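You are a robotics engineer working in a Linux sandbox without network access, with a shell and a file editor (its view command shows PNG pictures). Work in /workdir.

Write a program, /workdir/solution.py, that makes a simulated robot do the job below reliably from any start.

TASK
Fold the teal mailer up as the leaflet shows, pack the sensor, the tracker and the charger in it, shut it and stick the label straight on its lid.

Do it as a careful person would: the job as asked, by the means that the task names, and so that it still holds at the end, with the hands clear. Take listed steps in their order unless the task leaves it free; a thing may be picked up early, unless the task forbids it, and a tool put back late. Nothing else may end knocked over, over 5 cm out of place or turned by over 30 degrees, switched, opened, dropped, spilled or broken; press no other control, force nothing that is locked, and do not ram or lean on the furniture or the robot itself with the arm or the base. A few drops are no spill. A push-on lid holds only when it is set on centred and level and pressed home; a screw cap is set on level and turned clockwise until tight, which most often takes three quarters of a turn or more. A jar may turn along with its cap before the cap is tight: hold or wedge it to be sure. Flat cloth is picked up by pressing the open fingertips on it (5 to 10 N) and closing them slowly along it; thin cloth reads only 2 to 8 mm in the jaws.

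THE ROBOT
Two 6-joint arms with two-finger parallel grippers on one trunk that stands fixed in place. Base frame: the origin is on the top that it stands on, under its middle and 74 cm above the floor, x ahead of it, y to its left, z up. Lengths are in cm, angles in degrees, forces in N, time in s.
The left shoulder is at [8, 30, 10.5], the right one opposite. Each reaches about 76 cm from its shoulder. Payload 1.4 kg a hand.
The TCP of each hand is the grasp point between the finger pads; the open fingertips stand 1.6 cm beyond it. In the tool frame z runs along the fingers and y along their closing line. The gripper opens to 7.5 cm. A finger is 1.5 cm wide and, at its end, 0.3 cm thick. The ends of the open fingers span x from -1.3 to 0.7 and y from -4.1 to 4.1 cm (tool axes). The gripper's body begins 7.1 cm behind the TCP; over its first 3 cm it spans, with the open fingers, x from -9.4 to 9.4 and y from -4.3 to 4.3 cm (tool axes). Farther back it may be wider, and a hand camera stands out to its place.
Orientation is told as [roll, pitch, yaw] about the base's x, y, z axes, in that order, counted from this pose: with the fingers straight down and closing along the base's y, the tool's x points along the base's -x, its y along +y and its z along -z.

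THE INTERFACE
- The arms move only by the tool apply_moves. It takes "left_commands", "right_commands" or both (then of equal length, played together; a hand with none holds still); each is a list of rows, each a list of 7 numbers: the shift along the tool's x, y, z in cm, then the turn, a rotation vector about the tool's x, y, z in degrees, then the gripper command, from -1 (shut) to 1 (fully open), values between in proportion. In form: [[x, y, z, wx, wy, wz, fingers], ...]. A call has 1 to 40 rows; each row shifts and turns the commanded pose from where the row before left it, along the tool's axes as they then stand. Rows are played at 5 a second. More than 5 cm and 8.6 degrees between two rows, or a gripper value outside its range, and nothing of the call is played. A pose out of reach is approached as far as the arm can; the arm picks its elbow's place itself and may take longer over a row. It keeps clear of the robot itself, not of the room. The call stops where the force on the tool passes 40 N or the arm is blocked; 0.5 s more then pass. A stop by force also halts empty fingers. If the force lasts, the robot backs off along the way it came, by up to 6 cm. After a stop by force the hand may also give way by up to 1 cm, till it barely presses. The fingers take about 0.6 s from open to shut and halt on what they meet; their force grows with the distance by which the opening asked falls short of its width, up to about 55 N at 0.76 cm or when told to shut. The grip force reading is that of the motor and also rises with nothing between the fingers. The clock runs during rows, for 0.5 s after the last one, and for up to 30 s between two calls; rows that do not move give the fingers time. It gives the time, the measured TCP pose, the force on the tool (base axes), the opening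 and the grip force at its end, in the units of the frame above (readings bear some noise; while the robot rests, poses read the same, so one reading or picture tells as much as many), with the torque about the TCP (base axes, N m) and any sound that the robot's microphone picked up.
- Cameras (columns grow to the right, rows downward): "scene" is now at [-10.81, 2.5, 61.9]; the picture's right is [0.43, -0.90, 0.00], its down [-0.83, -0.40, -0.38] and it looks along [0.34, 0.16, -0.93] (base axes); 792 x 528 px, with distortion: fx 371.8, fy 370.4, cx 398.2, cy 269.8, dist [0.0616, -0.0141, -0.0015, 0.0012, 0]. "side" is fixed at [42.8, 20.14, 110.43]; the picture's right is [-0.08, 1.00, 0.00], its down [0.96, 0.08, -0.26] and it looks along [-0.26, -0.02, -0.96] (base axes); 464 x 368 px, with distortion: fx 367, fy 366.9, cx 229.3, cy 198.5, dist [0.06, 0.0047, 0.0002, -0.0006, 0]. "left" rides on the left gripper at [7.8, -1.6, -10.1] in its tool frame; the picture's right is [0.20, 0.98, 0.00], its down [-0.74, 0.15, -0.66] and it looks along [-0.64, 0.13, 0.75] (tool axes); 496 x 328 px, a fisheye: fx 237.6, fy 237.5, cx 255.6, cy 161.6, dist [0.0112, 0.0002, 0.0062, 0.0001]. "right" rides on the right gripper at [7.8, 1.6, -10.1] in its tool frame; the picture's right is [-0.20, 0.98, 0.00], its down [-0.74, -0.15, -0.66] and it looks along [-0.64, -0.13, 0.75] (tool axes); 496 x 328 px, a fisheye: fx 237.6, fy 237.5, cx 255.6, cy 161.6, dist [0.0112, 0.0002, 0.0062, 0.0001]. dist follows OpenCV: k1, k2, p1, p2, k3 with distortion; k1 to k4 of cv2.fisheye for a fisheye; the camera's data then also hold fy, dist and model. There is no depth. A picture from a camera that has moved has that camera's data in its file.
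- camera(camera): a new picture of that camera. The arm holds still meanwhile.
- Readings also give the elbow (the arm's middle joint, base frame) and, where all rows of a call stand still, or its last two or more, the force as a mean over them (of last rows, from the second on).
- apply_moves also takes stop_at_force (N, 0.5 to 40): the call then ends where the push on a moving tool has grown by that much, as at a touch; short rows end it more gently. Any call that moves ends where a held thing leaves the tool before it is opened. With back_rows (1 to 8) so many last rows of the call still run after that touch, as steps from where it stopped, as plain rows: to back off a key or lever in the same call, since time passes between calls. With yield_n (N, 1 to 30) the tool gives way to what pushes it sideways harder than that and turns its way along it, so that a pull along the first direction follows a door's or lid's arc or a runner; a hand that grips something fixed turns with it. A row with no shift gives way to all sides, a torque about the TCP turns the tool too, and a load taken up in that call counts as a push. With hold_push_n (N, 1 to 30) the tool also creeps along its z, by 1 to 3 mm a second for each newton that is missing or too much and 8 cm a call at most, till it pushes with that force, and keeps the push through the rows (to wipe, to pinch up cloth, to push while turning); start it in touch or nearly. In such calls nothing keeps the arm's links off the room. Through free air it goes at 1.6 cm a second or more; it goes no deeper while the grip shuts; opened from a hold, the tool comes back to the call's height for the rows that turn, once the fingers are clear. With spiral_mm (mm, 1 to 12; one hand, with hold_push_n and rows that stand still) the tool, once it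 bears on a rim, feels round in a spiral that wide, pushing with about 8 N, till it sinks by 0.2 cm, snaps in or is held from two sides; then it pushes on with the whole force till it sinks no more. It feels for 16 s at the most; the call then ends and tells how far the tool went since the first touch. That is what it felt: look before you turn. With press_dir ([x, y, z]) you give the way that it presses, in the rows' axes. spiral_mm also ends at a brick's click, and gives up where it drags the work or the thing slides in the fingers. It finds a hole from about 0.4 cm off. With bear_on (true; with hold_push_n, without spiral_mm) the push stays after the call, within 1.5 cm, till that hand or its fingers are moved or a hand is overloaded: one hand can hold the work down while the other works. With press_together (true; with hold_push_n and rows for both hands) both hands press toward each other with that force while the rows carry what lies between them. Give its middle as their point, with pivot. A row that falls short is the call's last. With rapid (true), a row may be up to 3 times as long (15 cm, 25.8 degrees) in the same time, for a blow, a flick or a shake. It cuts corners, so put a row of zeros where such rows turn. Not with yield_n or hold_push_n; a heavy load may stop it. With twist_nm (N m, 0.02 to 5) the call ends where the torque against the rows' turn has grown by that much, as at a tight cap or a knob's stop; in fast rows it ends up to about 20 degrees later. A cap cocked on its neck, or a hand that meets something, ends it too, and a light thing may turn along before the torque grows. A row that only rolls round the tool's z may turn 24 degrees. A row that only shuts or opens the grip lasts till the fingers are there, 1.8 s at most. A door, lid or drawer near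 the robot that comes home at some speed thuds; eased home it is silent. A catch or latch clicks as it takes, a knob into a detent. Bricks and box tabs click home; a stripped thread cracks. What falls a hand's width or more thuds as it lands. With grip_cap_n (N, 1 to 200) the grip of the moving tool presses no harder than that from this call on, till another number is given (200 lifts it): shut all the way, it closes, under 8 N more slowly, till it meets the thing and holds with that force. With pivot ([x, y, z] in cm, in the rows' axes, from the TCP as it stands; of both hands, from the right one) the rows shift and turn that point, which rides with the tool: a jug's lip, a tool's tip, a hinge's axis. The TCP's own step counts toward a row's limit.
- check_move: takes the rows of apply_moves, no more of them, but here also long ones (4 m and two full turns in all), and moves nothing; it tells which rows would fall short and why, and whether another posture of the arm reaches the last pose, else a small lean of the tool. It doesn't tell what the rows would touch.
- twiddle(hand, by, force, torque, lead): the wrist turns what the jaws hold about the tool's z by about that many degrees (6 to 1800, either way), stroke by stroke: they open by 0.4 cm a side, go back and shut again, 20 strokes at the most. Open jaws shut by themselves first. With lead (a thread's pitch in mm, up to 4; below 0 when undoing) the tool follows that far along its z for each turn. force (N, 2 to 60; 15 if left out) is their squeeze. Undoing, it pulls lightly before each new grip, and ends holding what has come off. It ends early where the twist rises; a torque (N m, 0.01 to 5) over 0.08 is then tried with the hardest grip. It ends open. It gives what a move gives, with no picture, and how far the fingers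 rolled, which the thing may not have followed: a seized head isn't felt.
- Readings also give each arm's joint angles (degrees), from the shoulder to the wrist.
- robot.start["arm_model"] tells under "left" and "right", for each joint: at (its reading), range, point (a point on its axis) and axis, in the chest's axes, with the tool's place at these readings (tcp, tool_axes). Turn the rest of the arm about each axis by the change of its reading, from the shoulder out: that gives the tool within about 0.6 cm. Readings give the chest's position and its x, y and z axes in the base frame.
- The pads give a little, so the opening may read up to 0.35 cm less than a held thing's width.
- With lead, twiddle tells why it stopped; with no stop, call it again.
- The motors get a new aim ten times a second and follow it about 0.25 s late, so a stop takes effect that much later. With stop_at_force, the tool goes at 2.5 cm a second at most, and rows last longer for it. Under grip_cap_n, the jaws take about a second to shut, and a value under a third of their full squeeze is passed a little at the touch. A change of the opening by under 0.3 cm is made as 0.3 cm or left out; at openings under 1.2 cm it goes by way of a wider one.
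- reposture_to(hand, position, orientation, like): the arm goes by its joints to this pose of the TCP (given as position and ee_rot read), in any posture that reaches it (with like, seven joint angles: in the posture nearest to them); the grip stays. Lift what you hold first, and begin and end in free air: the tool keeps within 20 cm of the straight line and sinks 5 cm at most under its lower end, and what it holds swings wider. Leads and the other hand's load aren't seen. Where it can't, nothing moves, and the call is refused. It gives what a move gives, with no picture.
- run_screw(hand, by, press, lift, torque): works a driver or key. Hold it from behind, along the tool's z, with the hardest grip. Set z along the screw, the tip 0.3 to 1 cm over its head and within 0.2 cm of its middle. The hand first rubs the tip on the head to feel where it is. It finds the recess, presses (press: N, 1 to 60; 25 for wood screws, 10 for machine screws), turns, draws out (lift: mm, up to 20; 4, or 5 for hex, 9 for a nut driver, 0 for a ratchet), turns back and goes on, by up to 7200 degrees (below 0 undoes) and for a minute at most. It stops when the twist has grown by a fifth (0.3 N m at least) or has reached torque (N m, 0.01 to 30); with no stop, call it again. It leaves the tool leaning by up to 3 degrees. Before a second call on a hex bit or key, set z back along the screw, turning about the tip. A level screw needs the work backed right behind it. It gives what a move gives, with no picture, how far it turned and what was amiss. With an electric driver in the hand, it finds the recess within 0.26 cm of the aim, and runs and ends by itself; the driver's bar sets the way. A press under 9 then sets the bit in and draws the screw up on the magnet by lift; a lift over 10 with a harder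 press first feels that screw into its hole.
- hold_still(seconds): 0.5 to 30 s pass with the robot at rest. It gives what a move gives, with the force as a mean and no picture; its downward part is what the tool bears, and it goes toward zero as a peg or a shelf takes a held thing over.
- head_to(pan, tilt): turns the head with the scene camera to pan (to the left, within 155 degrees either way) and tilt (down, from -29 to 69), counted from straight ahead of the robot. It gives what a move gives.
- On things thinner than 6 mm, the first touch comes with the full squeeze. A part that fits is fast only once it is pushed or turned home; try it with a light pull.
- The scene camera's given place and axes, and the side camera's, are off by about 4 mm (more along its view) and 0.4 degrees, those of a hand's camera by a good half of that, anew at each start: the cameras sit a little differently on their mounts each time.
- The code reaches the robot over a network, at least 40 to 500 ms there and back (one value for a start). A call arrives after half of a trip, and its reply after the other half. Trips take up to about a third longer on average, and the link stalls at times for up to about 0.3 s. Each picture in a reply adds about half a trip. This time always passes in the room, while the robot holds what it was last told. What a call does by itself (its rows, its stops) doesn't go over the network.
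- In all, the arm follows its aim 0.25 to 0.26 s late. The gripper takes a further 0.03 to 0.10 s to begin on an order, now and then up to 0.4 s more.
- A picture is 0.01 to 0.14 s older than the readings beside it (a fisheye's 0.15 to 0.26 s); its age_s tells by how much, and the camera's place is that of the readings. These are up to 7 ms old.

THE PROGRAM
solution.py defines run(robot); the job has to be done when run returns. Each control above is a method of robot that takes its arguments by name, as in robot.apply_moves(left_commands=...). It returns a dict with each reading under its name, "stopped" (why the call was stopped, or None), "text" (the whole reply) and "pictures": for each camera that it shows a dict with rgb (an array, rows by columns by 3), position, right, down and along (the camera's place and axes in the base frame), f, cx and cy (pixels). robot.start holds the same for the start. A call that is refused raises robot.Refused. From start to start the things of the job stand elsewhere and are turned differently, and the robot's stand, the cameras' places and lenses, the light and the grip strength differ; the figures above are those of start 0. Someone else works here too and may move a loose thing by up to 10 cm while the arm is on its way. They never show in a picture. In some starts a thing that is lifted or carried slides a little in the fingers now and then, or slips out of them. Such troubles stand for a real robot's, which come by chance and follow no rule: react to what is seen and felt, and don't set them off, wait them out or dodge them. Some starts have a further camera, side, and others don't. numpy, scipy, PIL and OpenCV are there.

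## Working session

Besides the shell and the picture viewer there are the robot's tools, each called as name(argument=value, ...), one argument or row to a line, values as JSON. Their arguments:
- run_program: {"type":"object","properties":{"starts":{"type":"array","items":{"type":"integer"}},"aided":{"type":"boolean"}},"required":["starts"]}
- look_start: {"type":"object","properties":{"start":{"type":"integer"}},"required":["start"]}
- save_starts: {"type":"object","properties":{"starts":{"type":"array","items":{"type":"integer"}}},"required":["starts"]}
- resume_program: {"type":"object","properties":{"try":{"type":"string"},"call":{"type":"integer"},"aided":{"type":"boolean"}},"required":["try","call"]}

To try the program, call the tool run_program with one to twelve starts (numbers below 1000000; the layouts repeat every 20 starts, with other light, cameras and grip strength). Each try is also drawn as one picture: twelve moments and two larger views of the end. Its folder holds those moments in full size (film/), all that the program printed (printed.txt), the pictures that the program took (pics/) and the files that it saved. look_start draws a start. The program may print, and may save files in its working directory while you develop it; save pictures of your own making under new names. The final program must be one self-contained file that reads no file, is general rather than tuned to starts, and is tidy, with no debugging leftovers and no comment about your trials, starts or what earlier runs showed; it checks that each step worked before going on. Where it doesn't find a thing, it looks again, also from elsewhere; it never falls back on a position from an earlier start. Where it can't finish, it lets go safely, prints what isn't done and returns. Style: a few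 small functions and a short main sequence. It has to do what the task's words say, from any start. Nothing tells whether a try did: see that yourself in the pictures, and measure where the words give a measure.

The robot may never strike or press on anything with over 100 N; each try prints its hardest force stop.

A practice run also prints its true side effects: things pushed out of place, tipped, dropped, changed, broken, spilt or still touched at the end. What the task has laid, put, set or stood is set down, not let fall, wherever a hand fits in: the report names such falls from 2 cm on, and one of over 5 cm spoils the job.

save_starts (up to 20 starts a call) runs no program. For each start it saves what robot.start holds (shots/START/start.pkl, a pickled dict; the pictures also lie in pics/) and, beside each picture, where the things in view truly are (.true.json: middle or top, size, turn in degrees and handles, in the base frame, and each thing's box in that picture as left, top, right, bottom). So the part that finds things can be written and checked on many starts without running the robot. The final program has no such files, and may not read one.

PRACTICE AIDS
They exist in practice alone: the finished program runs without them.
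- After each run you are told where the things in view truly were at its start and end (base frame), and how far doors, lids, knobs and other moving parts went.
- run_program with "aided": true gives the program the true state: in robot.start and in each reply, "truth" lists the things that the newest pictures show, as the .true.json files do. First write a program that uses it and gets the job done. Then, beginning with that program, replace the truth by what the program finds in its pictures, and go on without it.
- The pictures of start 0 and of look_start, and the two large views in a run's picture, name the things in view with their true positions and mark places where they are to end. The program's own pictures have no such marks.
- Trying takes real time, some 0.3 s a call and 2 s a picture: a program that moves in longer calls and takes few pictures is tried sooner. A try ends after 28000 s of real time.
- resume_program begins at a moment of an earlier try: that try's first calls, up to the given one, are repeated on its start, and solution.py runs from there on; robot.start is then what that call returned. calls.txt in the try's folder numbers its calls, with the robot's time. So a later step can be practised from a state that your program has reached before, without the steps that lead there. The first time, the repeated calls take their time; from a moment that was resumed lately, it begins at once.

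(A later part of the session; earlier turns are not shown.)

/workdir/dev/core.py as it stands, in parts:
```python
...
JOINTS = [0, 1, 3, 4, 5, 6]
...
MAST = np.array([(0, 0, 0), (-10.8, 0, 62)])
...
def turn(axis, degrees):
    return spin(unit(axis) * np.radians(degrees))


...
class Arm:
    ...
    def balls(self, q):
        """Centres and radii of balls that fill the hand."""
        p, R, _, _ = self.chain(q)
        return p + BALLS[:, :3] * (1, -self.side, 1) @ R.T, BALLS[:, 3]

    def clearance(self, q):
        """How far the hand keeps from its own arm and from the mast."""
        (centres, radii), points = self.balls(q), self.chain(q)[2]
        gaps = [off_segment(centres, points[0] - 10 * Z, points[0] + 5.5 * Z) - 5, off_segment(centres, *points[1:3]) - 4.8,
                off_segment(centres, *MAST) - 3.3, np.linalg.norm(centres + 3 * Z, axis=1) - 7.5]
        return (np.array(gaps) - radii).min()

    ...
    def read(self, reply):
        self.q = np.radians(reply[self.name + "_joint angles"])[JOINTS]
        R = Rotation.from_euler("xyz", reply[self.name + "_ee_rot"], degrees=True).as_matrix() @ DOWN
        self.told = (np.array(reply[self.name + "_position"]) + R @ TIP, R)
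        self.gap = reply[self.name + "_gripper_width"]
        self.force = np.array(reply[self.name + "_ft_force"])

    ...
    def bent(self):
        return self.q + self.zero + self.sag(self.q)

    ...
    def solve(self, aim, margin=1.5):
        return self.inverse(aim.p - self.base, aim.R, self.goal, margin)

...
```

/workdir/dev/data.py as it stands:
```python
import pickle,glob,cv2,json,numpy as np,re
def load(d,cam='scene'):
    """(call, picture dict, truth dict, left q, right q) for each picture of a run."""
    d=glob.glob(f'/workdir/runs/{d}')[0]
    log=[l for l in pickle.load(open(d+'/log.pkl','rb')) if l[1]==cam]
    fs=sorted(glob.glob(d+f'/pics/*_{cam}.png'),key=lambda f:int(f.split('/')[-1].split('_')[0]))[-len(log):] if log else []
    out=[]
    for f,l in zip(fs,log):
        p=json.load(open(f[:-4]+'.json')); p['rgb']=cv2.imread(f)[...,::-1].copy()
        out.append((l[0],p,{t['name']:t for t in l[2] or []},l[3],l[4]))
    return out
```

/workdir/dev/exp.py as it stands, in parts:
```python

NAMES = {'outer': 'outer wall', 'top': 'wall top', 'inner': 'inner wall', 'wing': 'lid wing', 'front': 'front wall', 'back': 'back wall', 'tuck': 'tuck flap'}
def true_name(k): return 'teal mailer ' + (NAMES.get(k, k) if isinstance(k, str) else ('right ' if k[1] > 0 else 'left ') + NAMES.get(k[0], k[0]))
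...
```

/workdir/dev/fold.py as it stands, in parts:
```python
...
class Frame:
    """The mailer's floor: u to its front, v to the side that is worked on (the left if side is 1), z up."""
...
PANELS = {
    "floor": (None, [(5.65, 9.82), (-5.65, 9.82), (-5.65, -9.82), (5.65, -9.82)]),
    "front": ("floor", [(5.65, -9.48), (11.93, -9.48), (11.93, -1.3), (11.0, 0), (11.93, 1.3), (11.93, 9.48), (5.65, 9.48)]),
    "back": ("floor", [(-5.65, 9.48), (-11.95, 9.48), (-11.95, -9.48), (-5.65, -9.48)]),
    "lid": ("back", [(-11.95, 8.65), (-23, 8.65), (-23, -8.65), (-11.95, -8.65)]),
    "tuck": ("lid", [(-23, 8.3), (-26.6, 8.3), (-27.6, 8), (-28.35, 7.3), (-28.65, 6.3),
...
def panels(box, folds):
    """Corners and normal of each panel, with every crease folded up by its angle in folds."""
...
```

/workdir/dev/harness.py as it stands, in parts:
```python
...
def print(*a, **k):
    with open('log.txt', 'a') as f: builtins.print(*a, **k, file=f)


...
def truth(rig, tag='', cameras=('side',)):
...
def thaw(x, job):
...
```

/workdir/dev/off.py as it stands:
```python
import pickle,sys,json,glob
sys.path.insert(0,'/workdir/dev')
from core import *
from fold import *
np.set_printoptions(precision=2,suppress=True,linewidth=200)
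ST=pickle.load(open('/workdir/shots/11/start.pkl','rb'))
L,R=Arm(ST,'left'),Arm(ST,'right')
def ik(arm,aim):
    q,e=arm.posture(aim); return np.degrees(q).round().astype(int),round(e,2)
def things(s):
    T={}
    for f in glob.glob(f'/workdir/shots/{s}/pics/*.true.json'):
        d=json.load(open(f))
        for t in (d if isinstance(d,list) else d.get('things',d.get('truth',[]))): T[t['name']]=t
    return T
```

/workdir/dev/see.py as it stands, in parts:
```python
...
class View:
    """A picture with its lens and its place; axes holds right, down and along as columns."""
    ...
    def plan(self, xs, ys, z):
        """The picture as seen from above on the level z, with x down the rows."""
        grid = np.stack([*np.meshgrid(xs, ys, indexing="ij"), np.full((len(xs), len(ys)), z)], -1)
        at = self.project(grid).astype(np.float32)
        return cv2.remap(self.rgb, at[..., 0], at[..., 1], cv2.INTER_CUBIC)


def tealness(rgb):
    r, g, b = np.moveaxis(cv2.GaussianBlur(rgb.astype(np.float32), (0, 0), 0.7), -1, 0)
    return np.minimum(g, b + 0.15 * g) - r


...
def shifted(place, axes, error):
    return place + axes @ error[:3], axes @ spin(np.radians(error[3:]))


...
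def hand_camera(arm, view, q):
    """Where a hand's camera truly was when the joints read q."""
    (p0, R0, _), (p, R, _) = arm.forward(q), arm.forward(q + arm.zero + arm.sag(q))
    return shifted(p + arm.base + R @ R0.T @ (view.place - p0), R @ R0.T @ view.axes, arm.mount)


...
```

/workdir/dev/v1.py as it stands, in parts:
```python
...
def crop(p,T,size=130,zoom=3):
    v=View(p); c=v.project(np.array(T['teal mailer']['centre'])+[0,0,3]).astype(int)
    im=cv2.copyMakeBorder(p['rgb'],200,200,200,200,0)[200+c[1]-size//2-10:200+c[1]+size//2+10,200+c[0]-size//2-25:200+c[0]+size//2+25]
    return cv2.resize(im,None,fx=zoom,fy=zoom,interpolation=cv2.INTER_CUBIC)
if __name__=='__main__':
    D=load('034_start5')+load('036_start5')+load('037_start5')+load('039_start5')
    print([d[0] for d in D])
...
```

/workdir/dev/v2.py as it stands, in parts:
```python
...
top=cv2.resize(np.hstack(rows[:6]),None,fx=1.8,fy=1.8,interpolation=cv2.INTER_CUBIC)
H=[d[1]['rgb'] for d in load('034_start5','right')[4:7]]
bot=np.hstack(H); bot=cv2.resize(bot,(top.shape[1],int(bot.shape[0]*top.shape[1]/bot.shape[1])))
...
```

View /workdir/view/a.png

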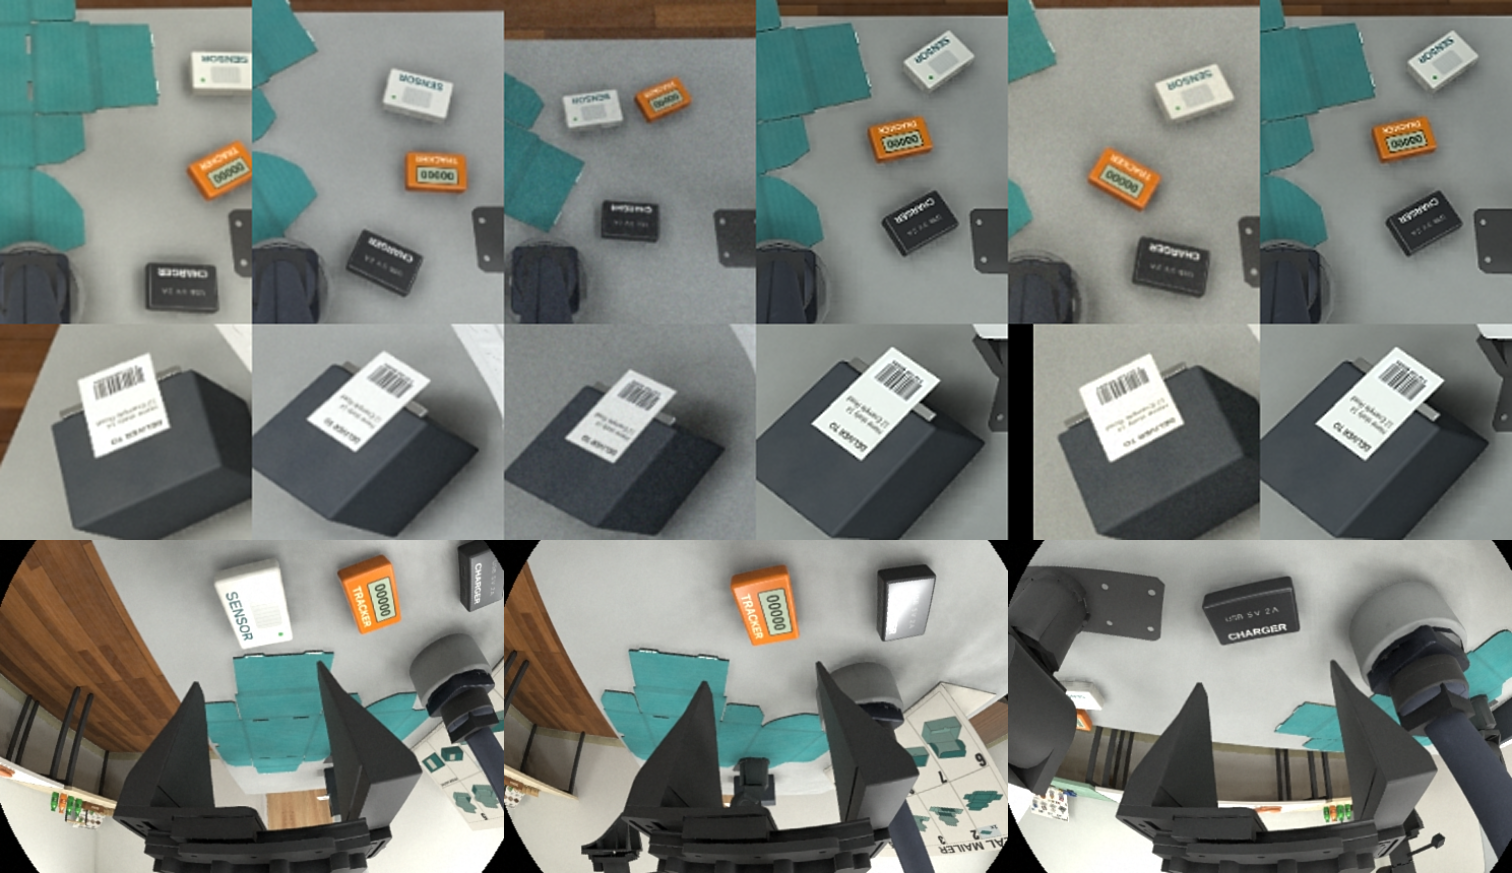

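```bash
cd /workdir/dev; cat > find.py <<'E'
from see import *
from fold import *


class Plan:
    """A picture laid on a level and seen from above: rows run along x, columns along y."""

    def __init__(self, view, middle, reach, level=0.0, cell=0.2):
        offsets = np.arange(-reach, reach, cell)
        self.eye, self.level, self.cell, self.corner = view.place, level, cell, np.array(middle[:2]) - reach
        self.rgb = view.plan(middle[0] + offsets, middle[1] + offsets, level).astype(np.float32)
        self.heed = cv2.erode(np.float32(self.rgb.max(2) > 0), np.ones((5, 5)))

    def cells(self, points):
        flat = self.eye + (points - self.eye) * (self.level - self.eye[2]) / (points[:, 2:] - self.eye[2])
        return (flat[:, :2] - self.corner)[:, ::-1] / self.cell

    def hide(self, centres, radii):
        """Leave out what these balls cover."""
        for at, centre, radius in zip(self.cells(centres), centres, radii):
            drop = self.eye[2] - centre[2]
            if drop > 5:
                size = radius * np.linalg.norm(centre - self.eye) * (self.eye[2] - self.level) / drop ** 2
                cv2.circle(self.heed, np.round(at).astype(int), int(size / self.cell), 0, -1)

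    def paint(self, faces):
        canvas = np.zeros(np.multiply(self.heed.shape, 3), np.uint8)
        points = np.round((self.cells(np.vstack([corners for corners, _ in faces])) * 3 + 1) * 16).astype(np.int32)
        for outline, (_, shade) in zip(np.split(points, np.cumsum([len(corners) for corners, _ in faces])), faces):
            cv2.fillPoly(canvas, [outline], 255 * shade, shift=4)
        return cv2.resize(canvas, self.heed.shape, interpolation=cv2.INTER_AREA) / np.float32(255)

    def misfit(self, seen, faces, blur):
        """Where the faces differ from what is seen, blurred over so many centimetres."""
        coarse = max(1, int(blur / self.cell))
        miss = cv2.resize((self.paint(faces) - seen) * self.heed, None, fx=1 / coarse, fy=1 / coarse, interpolation=cv2.INTER_AREA)
        return cv2.GaussianBlur(miss, (0, 0), blur / self.cell / coarse).ravel() * coarse * self.cell

    def fit(self, seen, faces, first, steps, blurs):
        """Vary a model until its faces cover what is seen; tells its values and the area that still differs."""
        x = np.array(first, float)
        for blur in blurs:
            miss, nudges = self.misfit(seen, faces(x), blur), np.diag(steps) * np.where(np.random.random(len(x)) < 0.5, 1, -1)
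            slopes = np.stack([self.misfit(seen, faces(x + nudge), blur) - miss for nudge in nudges], 1)
            move = np.linalg.solve(slopes.T @ slopes + 0.01 * np.eye(len(x)), slopes.T @ miss) @ nudges
            x = min((x - share * move for share in (1, 0.4, 0)), key=lambda x: np.sum(self.misfit(seen, faces(x), blur) ** 2))
        return x, np.sum(self.misfit(seen, faces(x), blurs[-1]) ** 2)


def mailer_faces(box, folds, eye):
    """Teal faces and bare cut edges of the mailer, the farthest panel first."""
    faces = []
    shapes = sorted(panels(box, folds).items(), key=lambda item: item[1][0][:, 2].mean() - 0.3 * np.linalg.norm(item[1][0].mean(0) - eye))
    for name, (corners, normal) in shapes:
        near, far = (corners + k * np.sign(normal @ (eye - corners[0])) * normal for k in (0.13, -0.13))
        faces.append((far, 1))
        faces += [(np.array([near[k], near[k + 1], far[k + 1], far[k]]), 0) for k in CUT[name]]
        faces.append((near, 1))
    return faces


def cut_edges(name):
    outline, hinges = PANELS[name][1], [np.add(child[0], child[-1]) / 2 for parent, child in PANELS.values() if parent == name]
    return [k for k in range(len(outline) - 1) if all(np.linalg.norm(np.add(outline[k], outline[k + 1]) / 2 - hinge) > 0.1 for hinge in hinges)]


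CUT = {name: cut_edges(name) for name in PANELS}


def teal_share(rgb):
    teal = tealness(rgb) / (cv2.GaussianBlur(rgb.max(2), (0, 0), 0.7) + 10)
    return np.clip((teal / np.median(teal[teal > 0.25]) - 0.15) / 0.7, 0, 1)
E
python3 - <<'E'
s=open('/workdir/dev/core.py').read()
s=s.replace('''    def clearance(self, q):''','''    def body(self):
        """Balls that cover the whole arm as it stands."""
        (centres, radii), points = self.balls(self.bent()), self.chain(self.bent())[2]
        links = np.vstack([np.linspace(a, b, 8) for a, b in zip([points[0] - 8 * Z, *points[:4]], points[:5])])
        return np.vstack([centres, links]), np.r_[radii + 2, np.full(len(links), 5.5)]

    def clearance(self, q):''')
open('/workdir/dev/core.py','w').write(s)
E
cat > fd.py <<'E'
"""Dataset of scene pictures with accumulated truth."""
import pickle,glob,re,time
from data import *; from find import *
from off import L,R
NAMES = {'outer': 'outer wall', 'top': 'wall top', 'inner': 'inner wall', 'wing': 'lid wing', 'front': 'front wall', 'back': 'back wall', 'tuck': 'tuck flap'}
def true_name(k): return 'teal mailer ' + (NAMES.get(k, k) if isinstance(k, str) else ('right ' if k[1] > 0 else 'left ') + NAMES.get(k[0], k[0]))
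def true_folds(T): return {k: T[true_name(k)]['now'] for k in PANELS if true_name(k) in T}
def chain(runs,cam='scene'):
    """runs: [(name, upto call)]"""
    T={}; out=[]
    fit=np.array(re.search(r'\[(.*?)\]',open(f'/workdir/runs/{runs[0][0]}/log.txt').read())[1].split(),float)
    for name,upto in runs:
        pics={d[0]:d for d in load(name,cam)}
        for n,c,t,ql,qr in pickle.load(open(f'/workdir/runs/{name}/log.pkl','rb')):
            if n>upto: break
            T={**T,**{x['name']:x for x in t or []}}
            if c==cam and n in pics:
                v=View(pics[n][1])
                if cam=='scene': v.place,v.axes=shifted(v.place,v.axes,fit[3:9])
                out.append((name,n,v,T,ql,qr))
    return out
def plan_of(v,at,reach,ql,qr,**k):
    p=Plan(v,at,reach,**k)
    for a,q in ((L,ql),(R,qr)):
        a.q=np.radians(q)[JOINTS]; p.hide(*a.body())
    p.hide(np.linspace(*MAST,30),np.full(30,3.5))
    return p
def pose_of(T): t=T['teal mailer']; return np.array([*t['centre'][:2],(t['yaw']-90+180)%360-180])
MAIN=[('034_start5',129),('036_start5',336),('037_start5',358),('039_start5',999)]
short=lambda k:k[:5] if isinstance(k,str) else k[0].replace(' ear','E')[:6]+'+-'[k[1]<0]
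E
cat > f1.py <<'E'
from fd import *
D=chain(MAIN); rng=np.random.default_rng(0); ims=[]
for name,n,v,T,ql,qr in D[3:]:
    if n>465: break
    pose=pose_of(T); F=true_folds(T); free=[k for k in F if abs(F[k])>3 and k[0] not in ('outer','top','inner')]
    t0=time.time(); p=plan_of(v,pose[:2]+[2,0],32,ql,qr); seen=teal_share(p.rgb)
    faces=lambda x: mailer_faces(Frame(*x[:3]),{**F,**dict(zip(free,x[3:]))},p.eye)
    x0=np.r_[pose,[F[k] for k in free]]; first=x0+rng.normal(size=len(x0))*np.r_[1.5,1.5,5,[6]*len(free)]
    x,c=p.fit(seen,faces,first,np.r_[.2,.2,1,[3]*len(free)],[2,1.5,1,.6,.4,.3,.2,.2,.2])
    e=x-x0; print(n,f'{time.time()-t0:.1f}s cost {c:.1f} yaw {pose[2]:.0f}',e[:3].round(1),*[f'{short(k)}{d:+.0f}' for k,d in zip(free,e[3:]) if abs(d)>3])
    m=p.paint(faces(x)); ims.append((np.dstack([m,seen,seen*.5+.5*(1-p.heed)])*255).astype(np.uint8)[::-1,::-1])
idx=np.linspace(2,len(ims)-1,10).astype(int)
cv2.imwrite('/workdir/view/a.png',np.vstack([np.hstack([ims[i] for i in idx[:5]]),np.hstack([ims[i] for i in idx[5:]])])[...,::-1])
E
python3 f1.py
```

```text
42 0.1s cost 1.3 yaw -1 [ 0.  -0.4  0.5]
56 0.1s cost 1.2 yaw -1 [ 0.  -0.4  0.5]
59 0.1s cost 1.3 yaw -1 [ 0.  -0.3  0.5]
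66 0.1s cost 2.7 yaw -3 [ 0.1 -0.5 -0.1]
72 0.1s cost 2.7 yaw -4 [ 0.1 -0.4  0.8]
79 0.1s cost 2.5 yaw -4 [ 0.1 -0.5  0.8]
92 0.2s cost 3.4 yaw -4 [ 0.2 -0.4  0.8] frontE+-4 frontE--13
94 0.2s cost 3.2 yaw -4 [ 0.2 -0.4  0.6] frontE+-4 frontE--14
101 0.2s cost 4.0 yaw -100 [ 0.2 -0.4  0.3]
104 0.2s cost 3.6 yaw -100 [ 0.3 -0.5  0.3] frontE-+9
131 0.3s cost 4.2 yaw -101 [ 0.2 -0.3  0.4] backE++8 backE--7
133 0.3s cost 4.2 yaw -101 [ 0.2 -0.4  0.4] backE+-6 backE--7
140 0.3s cost 13.1 yaw 0 [ 0.2 -0.5 -0.1] front+4 back+16 lid+10 backE+-10 frontE--4 backE-+7
167 0.3s cost 3.1 yaw -1 [ 0.2 -0.4  0.6] frontE++4 backE++5 backE--3
194 0.3s cost 8.0 yaw -1 [ 0.2 -0.4 -0.1] back+5 frontE++3 backE++4 frontE-+4
228 0.3s cost 2.9 yaw -1 [ 0.  -0.3  0.6] back+6 lid-3 frontE+-8 backE+-11 backE-+3
231 0.3s cost 2.7 yaw -1 [ 0.1 -0.3  0.7] back+6 frontE+-10
263 0.3s cost 0.9 yaw -1 [ 0.2 -0.3  0.1] frontE++4 frontE-+5
266 0.3s cost 0.9 yaw -1 [ 0.2 -0.3  0.1] frontE+-3 backE+-5 frontE--5
268 0.3s cost 10.4 yaw -1 [-2.5 -0.4  0.3] front-32 back+4 lid+17 frontE+-8 backE++9 frontE--6
275 0.3s cost 3.1 yaw 44 [0.8 0.2 0.2] front+9 back-9 lid+10 frontE+-5 backE++6 backE--15
277 0.3s cost 0.8 yaw 44 [-0.1 -0.7 -0.1] back+5 lid-5 frontE+-6 backE+-14 frontE-+3 backE--10
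302 0.3s cost 1.5 yaw 44 [-0.4 -0.9 -0.5] front-6 back+8 lid-8 frontE++8 backE++6 frontE--6
304 0.3s cost 1.4 yaw 44 [-0.4 -0.9 -0.5] front-7 back+8 lid-7 frontE--10 backE-+4
311 0.3s cost 0.5 yaw -45 [ 0.2 -0.4  0. ] frontE+-12 backE+-8 frontE-+7
313 0.3s cost 0.6 yaw -45 [ 0.2 -0.4  0.2] frontE+-4 backE+-8 frontE-+4 backE-+5
338 0.3s cost 2.3 yaw -45 [-1.2  0.9  0.7] front-18 back+14 lid-13 frontE+-11 frontE-+4 wing--3
360 0.3s cost 12.6 yaw -45 [-1.7  1.7 -1.1] front-29 back+12 lid-4 tuck-62 frontE+-5 backE++21 backE--6 wing--4
362 0.3s cost 67.4 yaw -45 [-1.3  3.8  2. ] front-63 back+21 lid-92 frontE++16 backE+-6 wing++36 frontE-+7 backE-+5
369 0.3s cost 1.4 yaw -56 [ 0.1 -0.6  1.4] back-6 lid+9 tuck-4 backE++6 frontE-+5 backE-+5 wing--4
372 0.3s cost 1.4 yaw -56 [-0.1 -0.3  1.7] back-3 lid+7 tuck-5 backE++5 backE--8 wing--5
373 0.3s cost 2.7 yaw -56 [-0.5  0.2  1.7] front-7 back+4 tuck-7 frontE++5 backE++6 frontE-+4 wing-+4
389 0.3s cost 28.7 yaw -56 [ 0.1 -0.3  1.7] lid+5 tuck-3 frontE++3 backE+-10 frontE-+5 backE--6 wing-+3
390 0.3s cost 30.1 yaw -56 [-0.7  0.8  1.8] front-14 back+10 lid-8 tuck-3 frontE+-12 frontE-+4 backE--4
405 0.3s cost 30.3 yaw -56 [ 0.3 -0.8  1.4] front+5 back-12 lid+16 tuck-4 frontE+-5 frontE-+4 wing--3
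406 0.3s cost 30.5 yaw -56 [-0.5  0.6  1.6] front-10 back+9 lid-8 frontE++4 backE++4 frontE-+5
420 0.3s cost 55.5 yaw -56 [ 0.5 -1.1  1.5] front+8 tuck-19 frontE++41 backE++8 wing+-16 frontE--9
423 0.3s cost 41.3 yaw -56 [ 0.5 -1.   1.9] front+7 back-12 lid+16 tuck-5 frontE++28 frontE-+5 backE-+6 wing--8
461 0.3s cost 0.3 yaw -57 [ 0.2 -0.5  0.6] back+7 lid+9 tuck-4 backE++4 backE-+4 wing-+8
465 0.3s cost 0.3 yaw -57 [ 0.2 -0.4  0.4] lid+6 tuck-7 frontE+-9 backE+-8 frontE--5 wing--6
```

View /workdir/view/a.png

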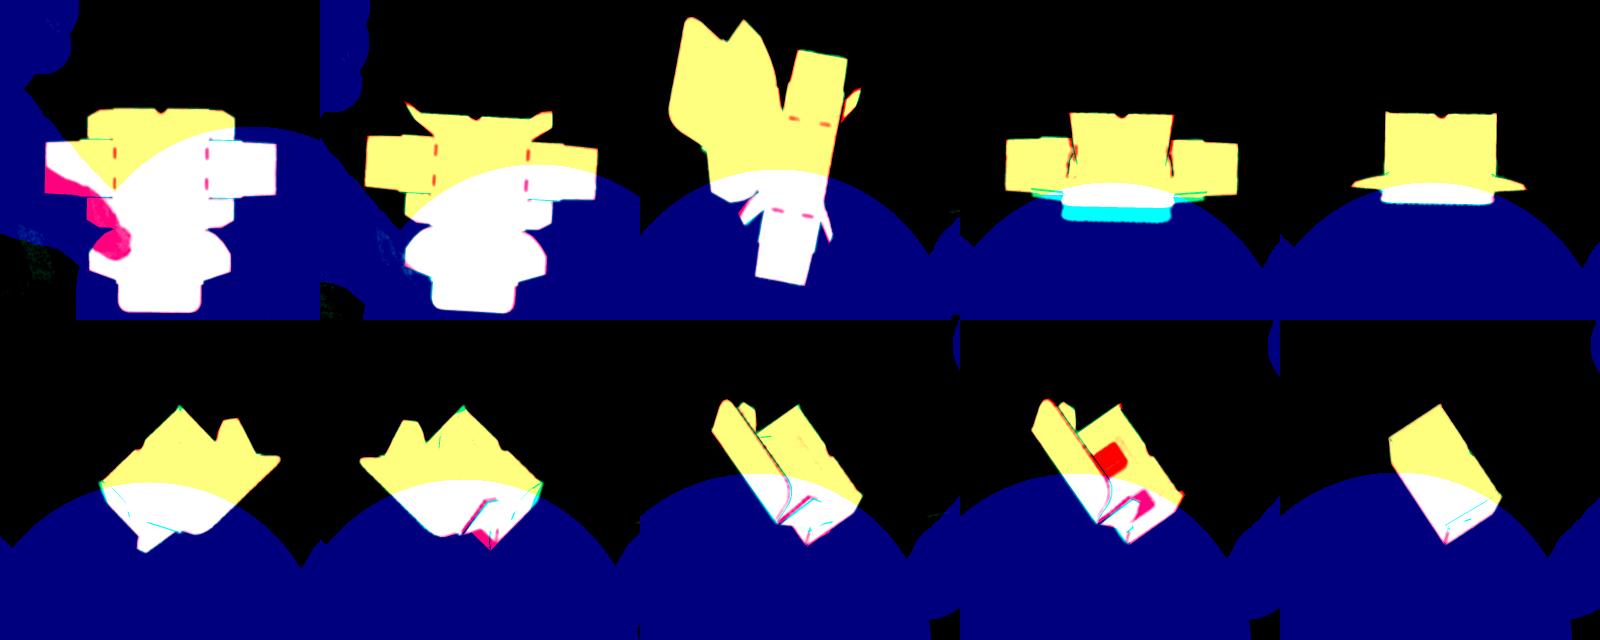

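```bash
cd /workdir/dev; sed -i 's/p.hide(np.linspace(\*MAST,30),np.full(30,3.5))/p.hide(np.linspace(*MAST,20)[:8],np.full(8,3.5))/' fd.py
cat > f1.py <<'E'
from fd import *
D=chain(MAIN); rng=np.random.default_rng(0); ims=[]
for name,n,v,T,ql,qr in D[3:]:
    if n>465: break
    pose=pose_of(T); F=true_folds(T); free=[k for k in F if abs(F[k])>3 and k[0] not in ('outer','top','inner')]
    if F.get(('outer',1),0)>80: free=[k for k in free if k in('lid','tuck') or k[0]=='wing' or (k[1]==-1 and F[('outer',-1)]<80)]
    t0=time.time(); p=plan_of(v,pose[:2]+[2,0],32,ql,qr); seen=teal_share(p.rgb)
    faces=lambda x: mailer_faces(Frame(*x[:3]),{**F,**dict(zip(free,x[3:]))},p.eye)
    x0=np.r_[pose,[F[k] for k in free]]; first=x0+rng.normal(size=len(x0))*np.r_[1.5,1.5,5,[6]*len(free)]
    x,c=p.fit(seen,faces,first,np.r_[.2,.2,1,[3]*len(free)],[2,1.5,1,1,.6,.6,.4,.4,.3,.3,.2,.2,.2])
    e=x-x0; print(n,f'cost {c:.1f} yaw {pose[2]:.0f}',e[:3].round(1),*[f'{short(k)}{d:+.0f}' for k,d in zip(free,e[3:]) if abs(d)>3])
    m=p.paint(faces(x)); ims.append((np.dstack([m,seen,seen*.5+.5*(1-p.heed)])*255).astype(np.uint8)[::-1,::-1][40:280,40:280])
idx=np.linspace(12,len(ims)-1,8).astype(int)
cv2.imwrite('/workdir/view/a.png',cv2.resize(np.vstack([np.hstack([ims[i] for i in idx[:4]]),np.hstack([ims[i] for i in idx[4:]])])[...,::-1],None,fx=1.6,fy=1.6))
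E
python3 f1.py | paste - - ; head -1 ../runs/034_start5/log.txt
```

```text
42 cost 3.5 yaw -1 [ 0.1 -0.3  0.4]	56 cost 3.5 yaw -1 [ 0.1 -0.3  0.5]
59 cost 3.5 yaw -1 [ 0.1 -0.3  0.5]	66 cost 4.5 yaw -3 [ 0.2 -0.5 -0.3]
72 cost 4.5 yaw -4 [ 0.1 -0.4  0.7]	79 cost 4.6 yaw -4 [ 0.1 -0.4  0.6]
92 cost 4.9 yaw -4 [ 0.2 -0.4  0.5] frontE+-4 frontE--14	94 cost 5.0 yaw -4 [ 0.2 -0.4  0.5] frontE+-3 frontE--14
101 cost 5.6 yaw -100 [ 0.2 -0.4  0. ] frontE++3	104 cost 5.8 yaw -100 [ 0.2 -0.4  0. ]
131 cost 6.2 yaw -101 [ 0.1 -0.4  0.3] backE++3	133 cost 5.9 yaw -101 [ 0.2 -0.3  0.4] backE+-3
140 cost 112.6 yaw 0 [-0.4 -0.3 -0.2] back+5 lid+22 frontE+-7 backE+-51 frontE--6 backE--14	167 cost 5.4 yaw -1 [ 0.3 -0.4  0.6] back-5 lid+8 frontE++5 backE++4 backE-+5
194 cost 15.0 yaw -1 [ 0.3 -0.4 -0.1] back-18 lid+24 frontE++5	228 cost 4.4 yaw -1 [ 0.1 -0.3  0.3] lid+6
231 cost 4.4 yaw -1 [ 0.2 -0.3  0.3] lid+6	263 cost 1.1 yaw -1 [ 0.1 -0.3  0.1]
266 cost 1.1 yaw -1 [ 0.1 -0.3 -0. ]	268 cost 1.1 yaw -1 [ 0.1 -0.3 -0. ]
275 cost 2.1 yaw 44 [ 0.1 -0.4  0.1]	277 cost 2.1 yaw 44 [ 0.1 -0.4  0. ]
302 cost 1.4 yaw 44 [ 0.  -0.5 -0.6]	304 cost 1.4 yaw 44 [ 0.  -0.4 -0.6]
311 cost 2.1 yaw -45 [ 0.2 -0.2  0.1]	313 cost 2.1 yaw -45 [ 0.2 -0.3  0. ]
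338 cost 2.2 yaw -45 [ 0.1 -0.3  0.7]	360 cost 2.9 yaw -45 [ 0.1 -0.2  0.3]
362 cost 2.8 yaw -45 [ 0.1 -0.3  0.2]	369 cost 2.9 yaw -56 [ 0.1 -0.3  1. ]
372 cost 3.0 yaw -56 [ 0.1 -0.3  1.2]	373 cost 3.0 yaw -56 [ 0.1 -0.3  1. ]
389 cost 31.2 yaw -56 [ 0.1 -0.3  1.4]	390 cost 31.3 yaw -56 [ 0.1 -0.3  1.4]
405 cost 42.3 yaw -56 [ 0.1 -0.3  1.4]	406 cost 42.2 yaw -56 [ 0.1 -0.2  1.4]
420 cost 76.9 yaw -56 [ 0.1 -0.3  1.4] wing-+5	423 cost 77.0 yaw -56 [ 0.  -0.2  1.6] wing-+8
461 cost 2.3 yaw -57 [ 0.2 -0.4  0.7] tuck-9 wing++7 wing-+6	465 cost 2.1 yaw -57 [ 0.2 -0.4  0.5] lid+8 tuck-19 wing+-7 wing-+12
34.20000000000009 [21.05 20.77 -0.51  0.28 -0.19  0.14  0.06  0.31 -0.04] [ 0.16 -0.01 -0.05 -1.1   3.53  1.72] [-0.03 -0.41  0.02  1.12 -0.21 -3.96]
```

View /workdir/view/a.png

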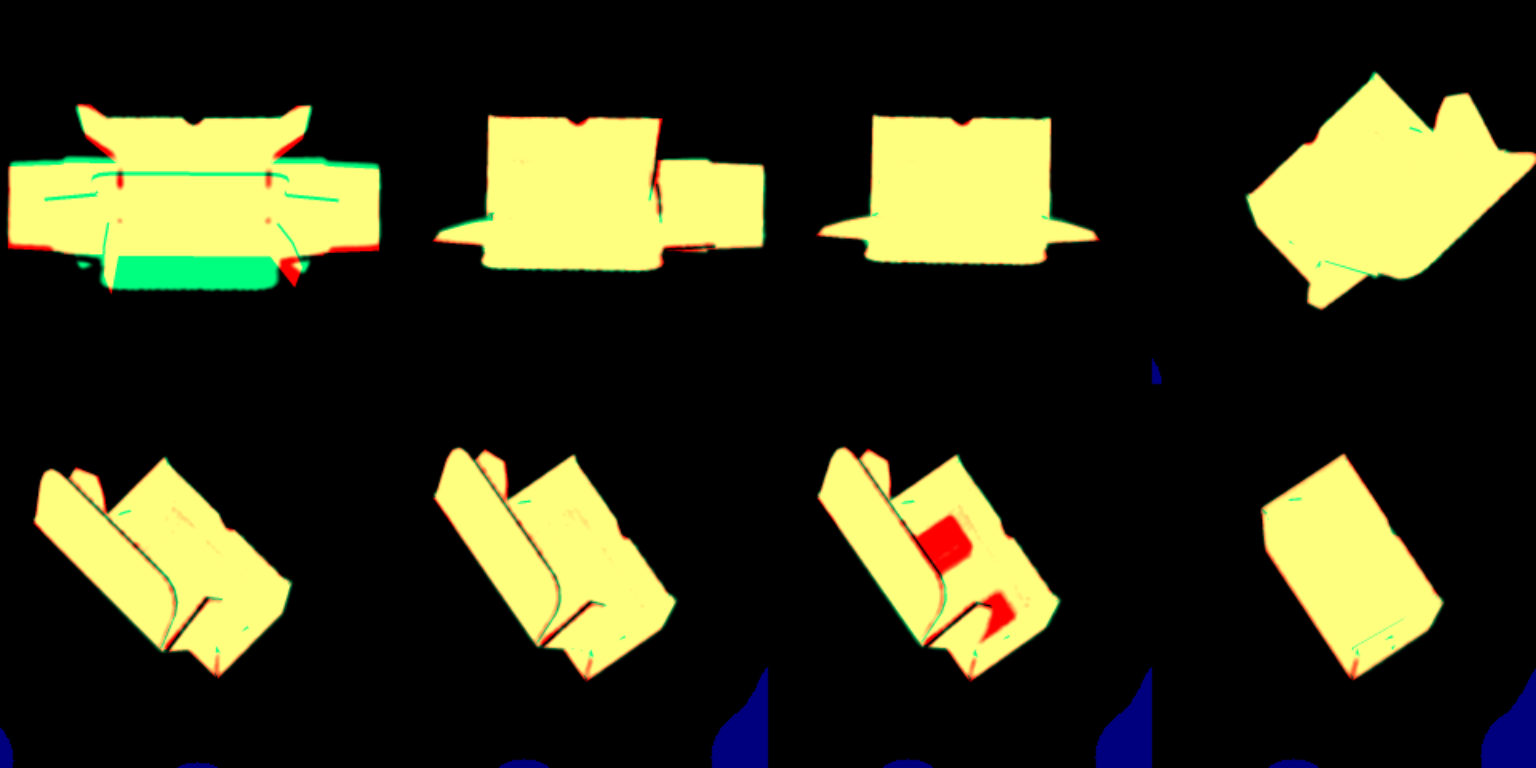

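```bash
cd /workdir/dev; cat >> find.py <<'E'


SIZES = {"sensor": (7.0, 4.5, 1.8), "tracker": (6.2, 4.0, 1.7), "charger": (6.6, 4.4, 1.8), "label": (8.5, 6.0, 0.0)}
CORNERS = np.array([(1, 1, 0), (-1, 1, 0), (-1, -1, 0), (1, -1, 0)]) / 2


def likeness(name, plan):
    """How orange, black or white each cell is, in units of the table's brightness, with print filled in."""
    grey = np.ptp(plan.rgb, axis=2) < 0.12 * plan.rgb.max(2)
    rgb = plan.rgb / np.percentile(plan.rgb[grey], 65, axis=0) if grey.any() else plan.rgb / 150
    tone = {"tracker": rgb[..., 0] - rgb[..., 2], "charger": -rgb.max(2)}.get(name, rgb.min(2))
    size = int(1.0 / plan.cell) | 1
    return cv2.morphologyEx(np.float32(tone), cv2.MORPH_CLOSE, cv2.getStructuringElement(cv2.MORPH_ELLIPSE, (size, size)))


def best_oblong(plan, tone, size):
    """Place and heading of the oblong that stands out best on all four sides, and the tones in and around it."""
    offsets = np.arange(-int(7.5 / plan.cell), int(7.5 / plan.cell) + 1) * plan.cell
    grid, best = np.stack(np.meshgrid(offsets, offsets, indexing="ij"), -1), (-np.inf,)
    for yaw in range(0, 180, 10):
        local = grid @ turn(Z, yaw)[:2, :2]
        beyond = np.abs(local) - np.array(size[:2]) / 2
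        inside, around = [], []
        for axis, sign in ((0, 1), (0, -1), (1, 1), (1, -1)):
            side = (beyond[..., 1 - axis] < -0.3) & (sign * local[..., axis] > 0)
            for means, middle in ((inside, -0.55), (around, 1.3)):
                strip = np.float32(side & (np.abs(beyond[..., axis] - middle) < 0.4))
                means.append(cv2.filter2D(tone, -1, strip / strip.sum()))
        inside, around = np.sort(inside, 0), np.sort(around, 0)
        score = (inside[:2].mean(0) - around[2:].mean(0)) * plan.heed
        at = np.unravel_index(score.argmax(), score.shape)
        best = max(best, (score[at], *(plan.corner + np.multiply(at, plan.cell)), yaw, inside[2][at], around[2][at]))
    return best


def find_thing(name, plan):
    """Pose of a thing whose top lies on the plan's level, or None if nothing there is like it."""
    tone, size = likeness(name, plan), SIZES[name]
    contrast, x, y, yaw, inside, around = best_oblong(plan, tone, size)

    def faces(pose):
        top = CORNERS * size @ turn(Z, -pose[2]) + (pose[0], pose[1], plan.level)
        foot = top - 0.85 * size[2] * Z * (name != "sensor")
        return [(np.array([top[k - 1], top[k], foot[k], foot[k - 1]]), 1) for k in range(4)] + [(top, 1)]

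    near = cv2.dilate(plan.paint(faces((x, y, yaw))), np.ones((int(2.4 / plan.cell),) * 2))
    seen = np.clip((tone - around) / max(inside - around, 0.01) * 2 - 0.5, 0, 1) * near
    outlines = cv2.findContours(np.uint8(seen > 0.7), cv2.RETR_EXTERNAL, cv2.CHAIN_APPROX_SIMPLE)[0]
    seen = cv2.drawContours(np.float32(seen), outlines, -1, 1, -1)
    pose, misfit = plan.fit(seen, faces, (x, y, yaw), (0.15, 0.15, 3), (0.8, 0.5, 0.3, 0.3, 0.2, 0.2))
    plan.dbg = (contrast, inside, around, misfit, seen, plan.paint(faces(pose)))  # DEV
    return Frame(*pose)
E
cat > f2.py <<'E'
from fd import *
ims=[]
for d in ['034_start1','034_start11','034_start12','034_start19','034_start5','035_start16','035_start4','038_start14','040_start6','040_start7','040_start3']:
    name,n,v,T,ql,qr=chain([(d,3)])[0]; out=[]
    fit=np.array(re.search(r'\[(.*?)\]',open(f'/workdir/runs/{d}/log.txt').read())[1].split(),float); common=fit[:3]-pose_of(T)
    for k in SIZES:
        t0=time.time(); p=plan_of(v,(8,52) if k=='label' else (15,-15),22 if k=='label' else 28,ql,qr,level=SIZES[k][2] or 7.5); p.heed[:]=1
        f=find_thing(k,p); t=T[k]; e=np.array([f.x-t['centre'][0],f.y-t['centre'][1],(f.yaw-t['yaw']+(90 if k=='label' else 0)+90)%180-90])
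        out.append(f'{k[0]} {e.round(1)} c{p.dbg[0]:.2f} i{p.dbg[1]:.1f} m{p.dbg[3]:.1f}')
        c=p.cells(np.array([[f.x,f.y,p.level]]))[0].astype(int)+40; pad=lambda a:np.pad(a,40)[c[1]-35:c[1]+35,c[0]-35:c[0]+35]
        ims.append(np.dstack([pad(p.dbg[5])*255,pad(p.dbg[4])*255,pad(p.rgb[...,1])]).astype(np.uint8))
    print(d[4:],common.round(1),*out,f'{time.time()-t0:.1f}s')
cv2.imwrite('/workdir/view/a.png',cv2.resize(np.hstack([np.vstack(ims[i:i+4]) for i in range(0,len(ims),4)])[...,::-1],None,fx=2,fy=2))
E
python3 f2.py
```

```text
start1 [ 0.1 -0.3  0.1] s [ 0.  -0.4  0.6] c0.39 i1.3 m0.3 t [ 0.2 -0.5 -0.7] c0.76 i0.9 m0.6 c [ 0.2 -0.5  2.4] c0.30 i-0.4 m0.9 l [ 0.1 -0.1  0.3] c0.67 i1.4 m1.0 0.5s
start11 [ 0.2 -0.2 -0.5] s [ 0.1 -0.2  0. ] c0.35 i1.3 m0.4 t [ 0.1 -0.3  1.6] c0.80 i0.9 m0.4 c [ 0.1 -0.1  0.6] c0.50 i-0.4 m0.3 l [ 0.4 -0.  -0.9] c0.62 i1.4 m0.9 0.5s
start12 [ 0.  -0.3 -0.6] s [-0.2 -0.2 -0.5] c0.34 i1.3 m0.3 t [-0.1 -0.3 -0.3] c0.80 i1.0 m0.9 c [-0.2 -0.   1. ] c0.47 i-0.4 m0.5 l [ 0.1 -0.1 -0.5] c0.65 i1.4 m0.8 0.5s
start19 [-0.1 -0.3  0.2] s [-0.1 -0.4 -0.3] c0.38 i1.3 m0.2 t [ 0.  -0.5  1.8] c0.79 i0.9 m0.7 c [-0.1 -0.3  0.1] c0.48 i-0.3 m0.2 l [-0.2 -0.2 -0.3] c0.79 i1.6 m0.1 0.5s
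start5 [ 0.2 -0.3  0.5] s [ 0.1 -0.4  0.5] c0.39 i1.4 m0.2 t [ 0.2 -0.5  1.1] c0.81 i0.9 m0.4 c [ 0.  -0.5  0.1] c0.52 i-0.3 m0.1 l [ 0.1 -0.4  0.5] c0.68 i1.5 m0.8 0.5sTraceback (most recent call last):
  File "/workdir/dev/f2.py", line 4, in <module>
    name,n,v,T,ql,qr=chain([(d,3)])[0]; out=[]
                     ~~~~~^^^^^^^^^
  File "/workdir/dev/fd.py", line 11, in chain
    fit=np.array(re.search(r'\[(.*?)\]',open(f'/workdir/runs/{runs[0][0]}/log.txt').read())[1].split(),float)
                                        ~~~~^^^^^^^^^^^^^^^^^^^^^^^^^^^^^^^^^^^^^^^
FileNotFoundError: [Errno 2] No such file or directory: '/workdir/runs/035_start16/log.txt'
```

View /workdir/view/a.png

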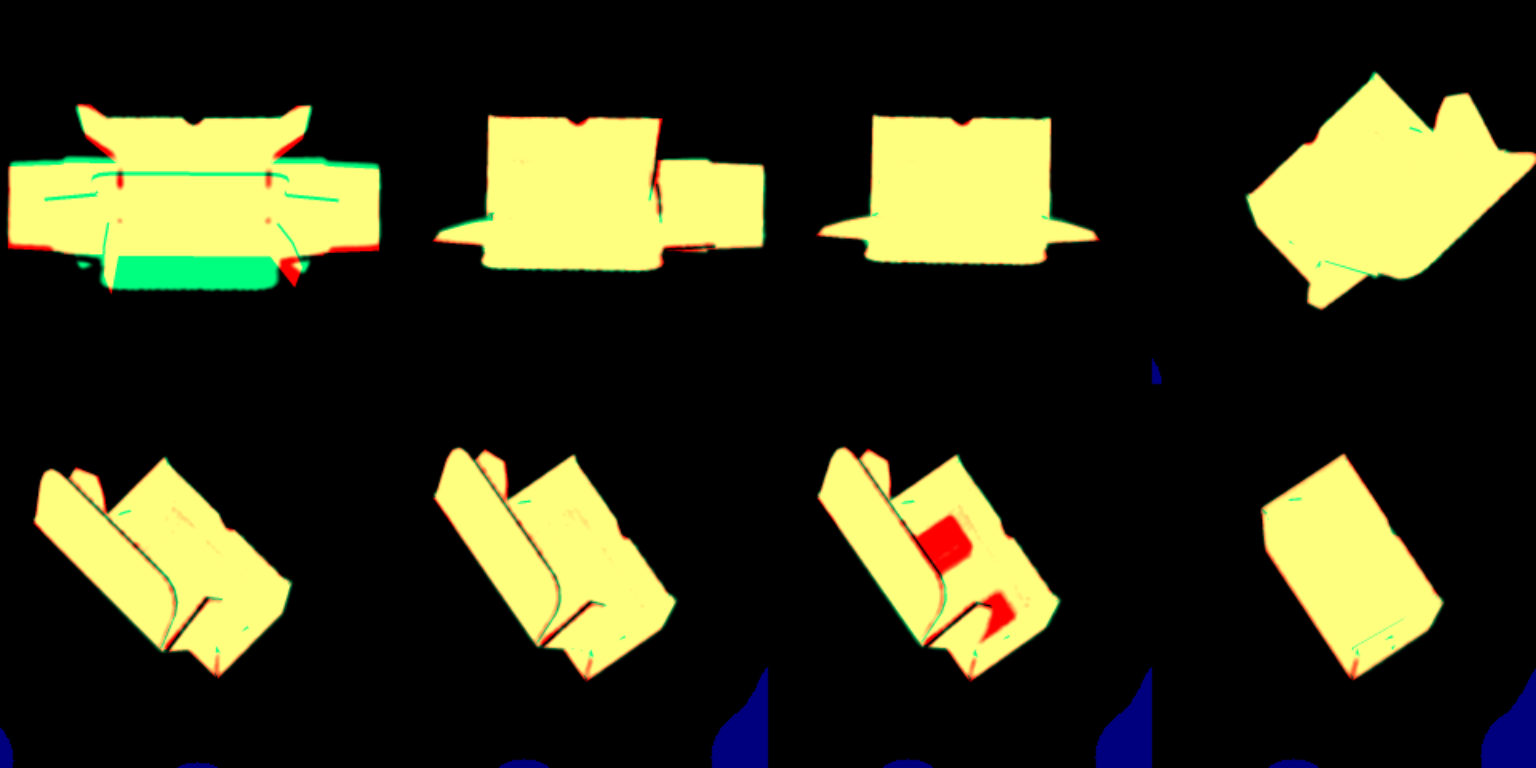

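```bash
cd /workdir/dev; cat > f3.py <<'E'
from fd import *
from harness import thaw
import harness, core, fold
harness.Arm, harness.Aim, harness.Frame = Arm, Aim, Frame
ims=[]
for d,base in [('034_start1',0),('034_start11',0),('034_start12',0),('034_start19',0),('034_start5',0),('039_start5','034_start5')]:
    arm=thaw(pickle.load(open(f'/workdir/runs/{base or d}/ck_1.pkl','rb'))[2],None)['right']; arm.side=-1
    T={}; pics={x[0]:x for x in load(d,'right')}; out=[]
    for n,c,t,ql,qr in pickle.load(open(f'/workdir/runs/{d}/log.pkl','rb')):
        T={**T,**{x['name']:x for x in t or []}}
        if c!='right' or n<16 or n>420: continue
        v=View(pics[n][1]); arm.q=np.radians(qr)[JOINTS]; v.place,v.axes=hand_camera(arm,v,arm.q); tip=arm.pose()[0]
        k=min(('sensor','tracker','charger'),key=lambda k:np.hypot(*(T[k]['centre'][:2]-tip[:2])) if k in T else 99)
        p=Plan(v,tip,11,SIZES[k][2],0.15); f=find_thing(k,p); t=T[k]; e=np.array([f.x-t['centre'][0],f.y-t['centre'][1],(f.yaw-t['yaw']+90)%180-90])
        out.append(f'{k[0]} {e.round(1)} c{p.dbg[0]:.2f} i{p.dbg[1]:.1f} m{p.dbg[3]:.1f}')
        ims.append(np.dstack([p.dbg[5]*255,p.dbg[4]*255,p.rgb[...,1]]).astype(np.uint8))
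    print(d[4:],*out)
ims+=[ims[0]*0]*20
cv2.imwrite('/workdir/view/a.png',np.vstack([np.hstack(ims[i:i+7]) for i in range(0,21,7)])[...,::-1])
for name,n,v,T,ql,qr in chain(MAIN):
    if n in (2,42,140,372,405,420,461,475,524):
        out=[]
        for k in SIZES:
            p=plan_of(v,(8,52) if k=='label' else (15,-15),22 if k=='label' else 28,ql,qr,level=SIZES[k][2] or 7.5)
            f=find_thing(k,p); t=T[k]; e=np.array([f.x-t['centre'][0],f.y-t['centre'][1],(f.yaw-t['yaw']+(90 if k=='label' else 0)+90)%180-90])
            out.append(f'{k[0]} {e.round(1)} c{p.dbg[0]:.2f} i{p.dbg[1]:.1f} m{p.dbg[3]:.1f}')
        print(n,*out)
E
python3 f3.py
```

```text
Traceback (most recent call last):
  File "/workdir/dev/f3.py", line 2, in <module>
    from harness import thaw
  File "/workdir/dev/harness.py", line 3, in <module>
    np.set_printoptions(precision=2, suppress=True, linewidth=220)
    ^^
NameError: name 'np' is not defined
```

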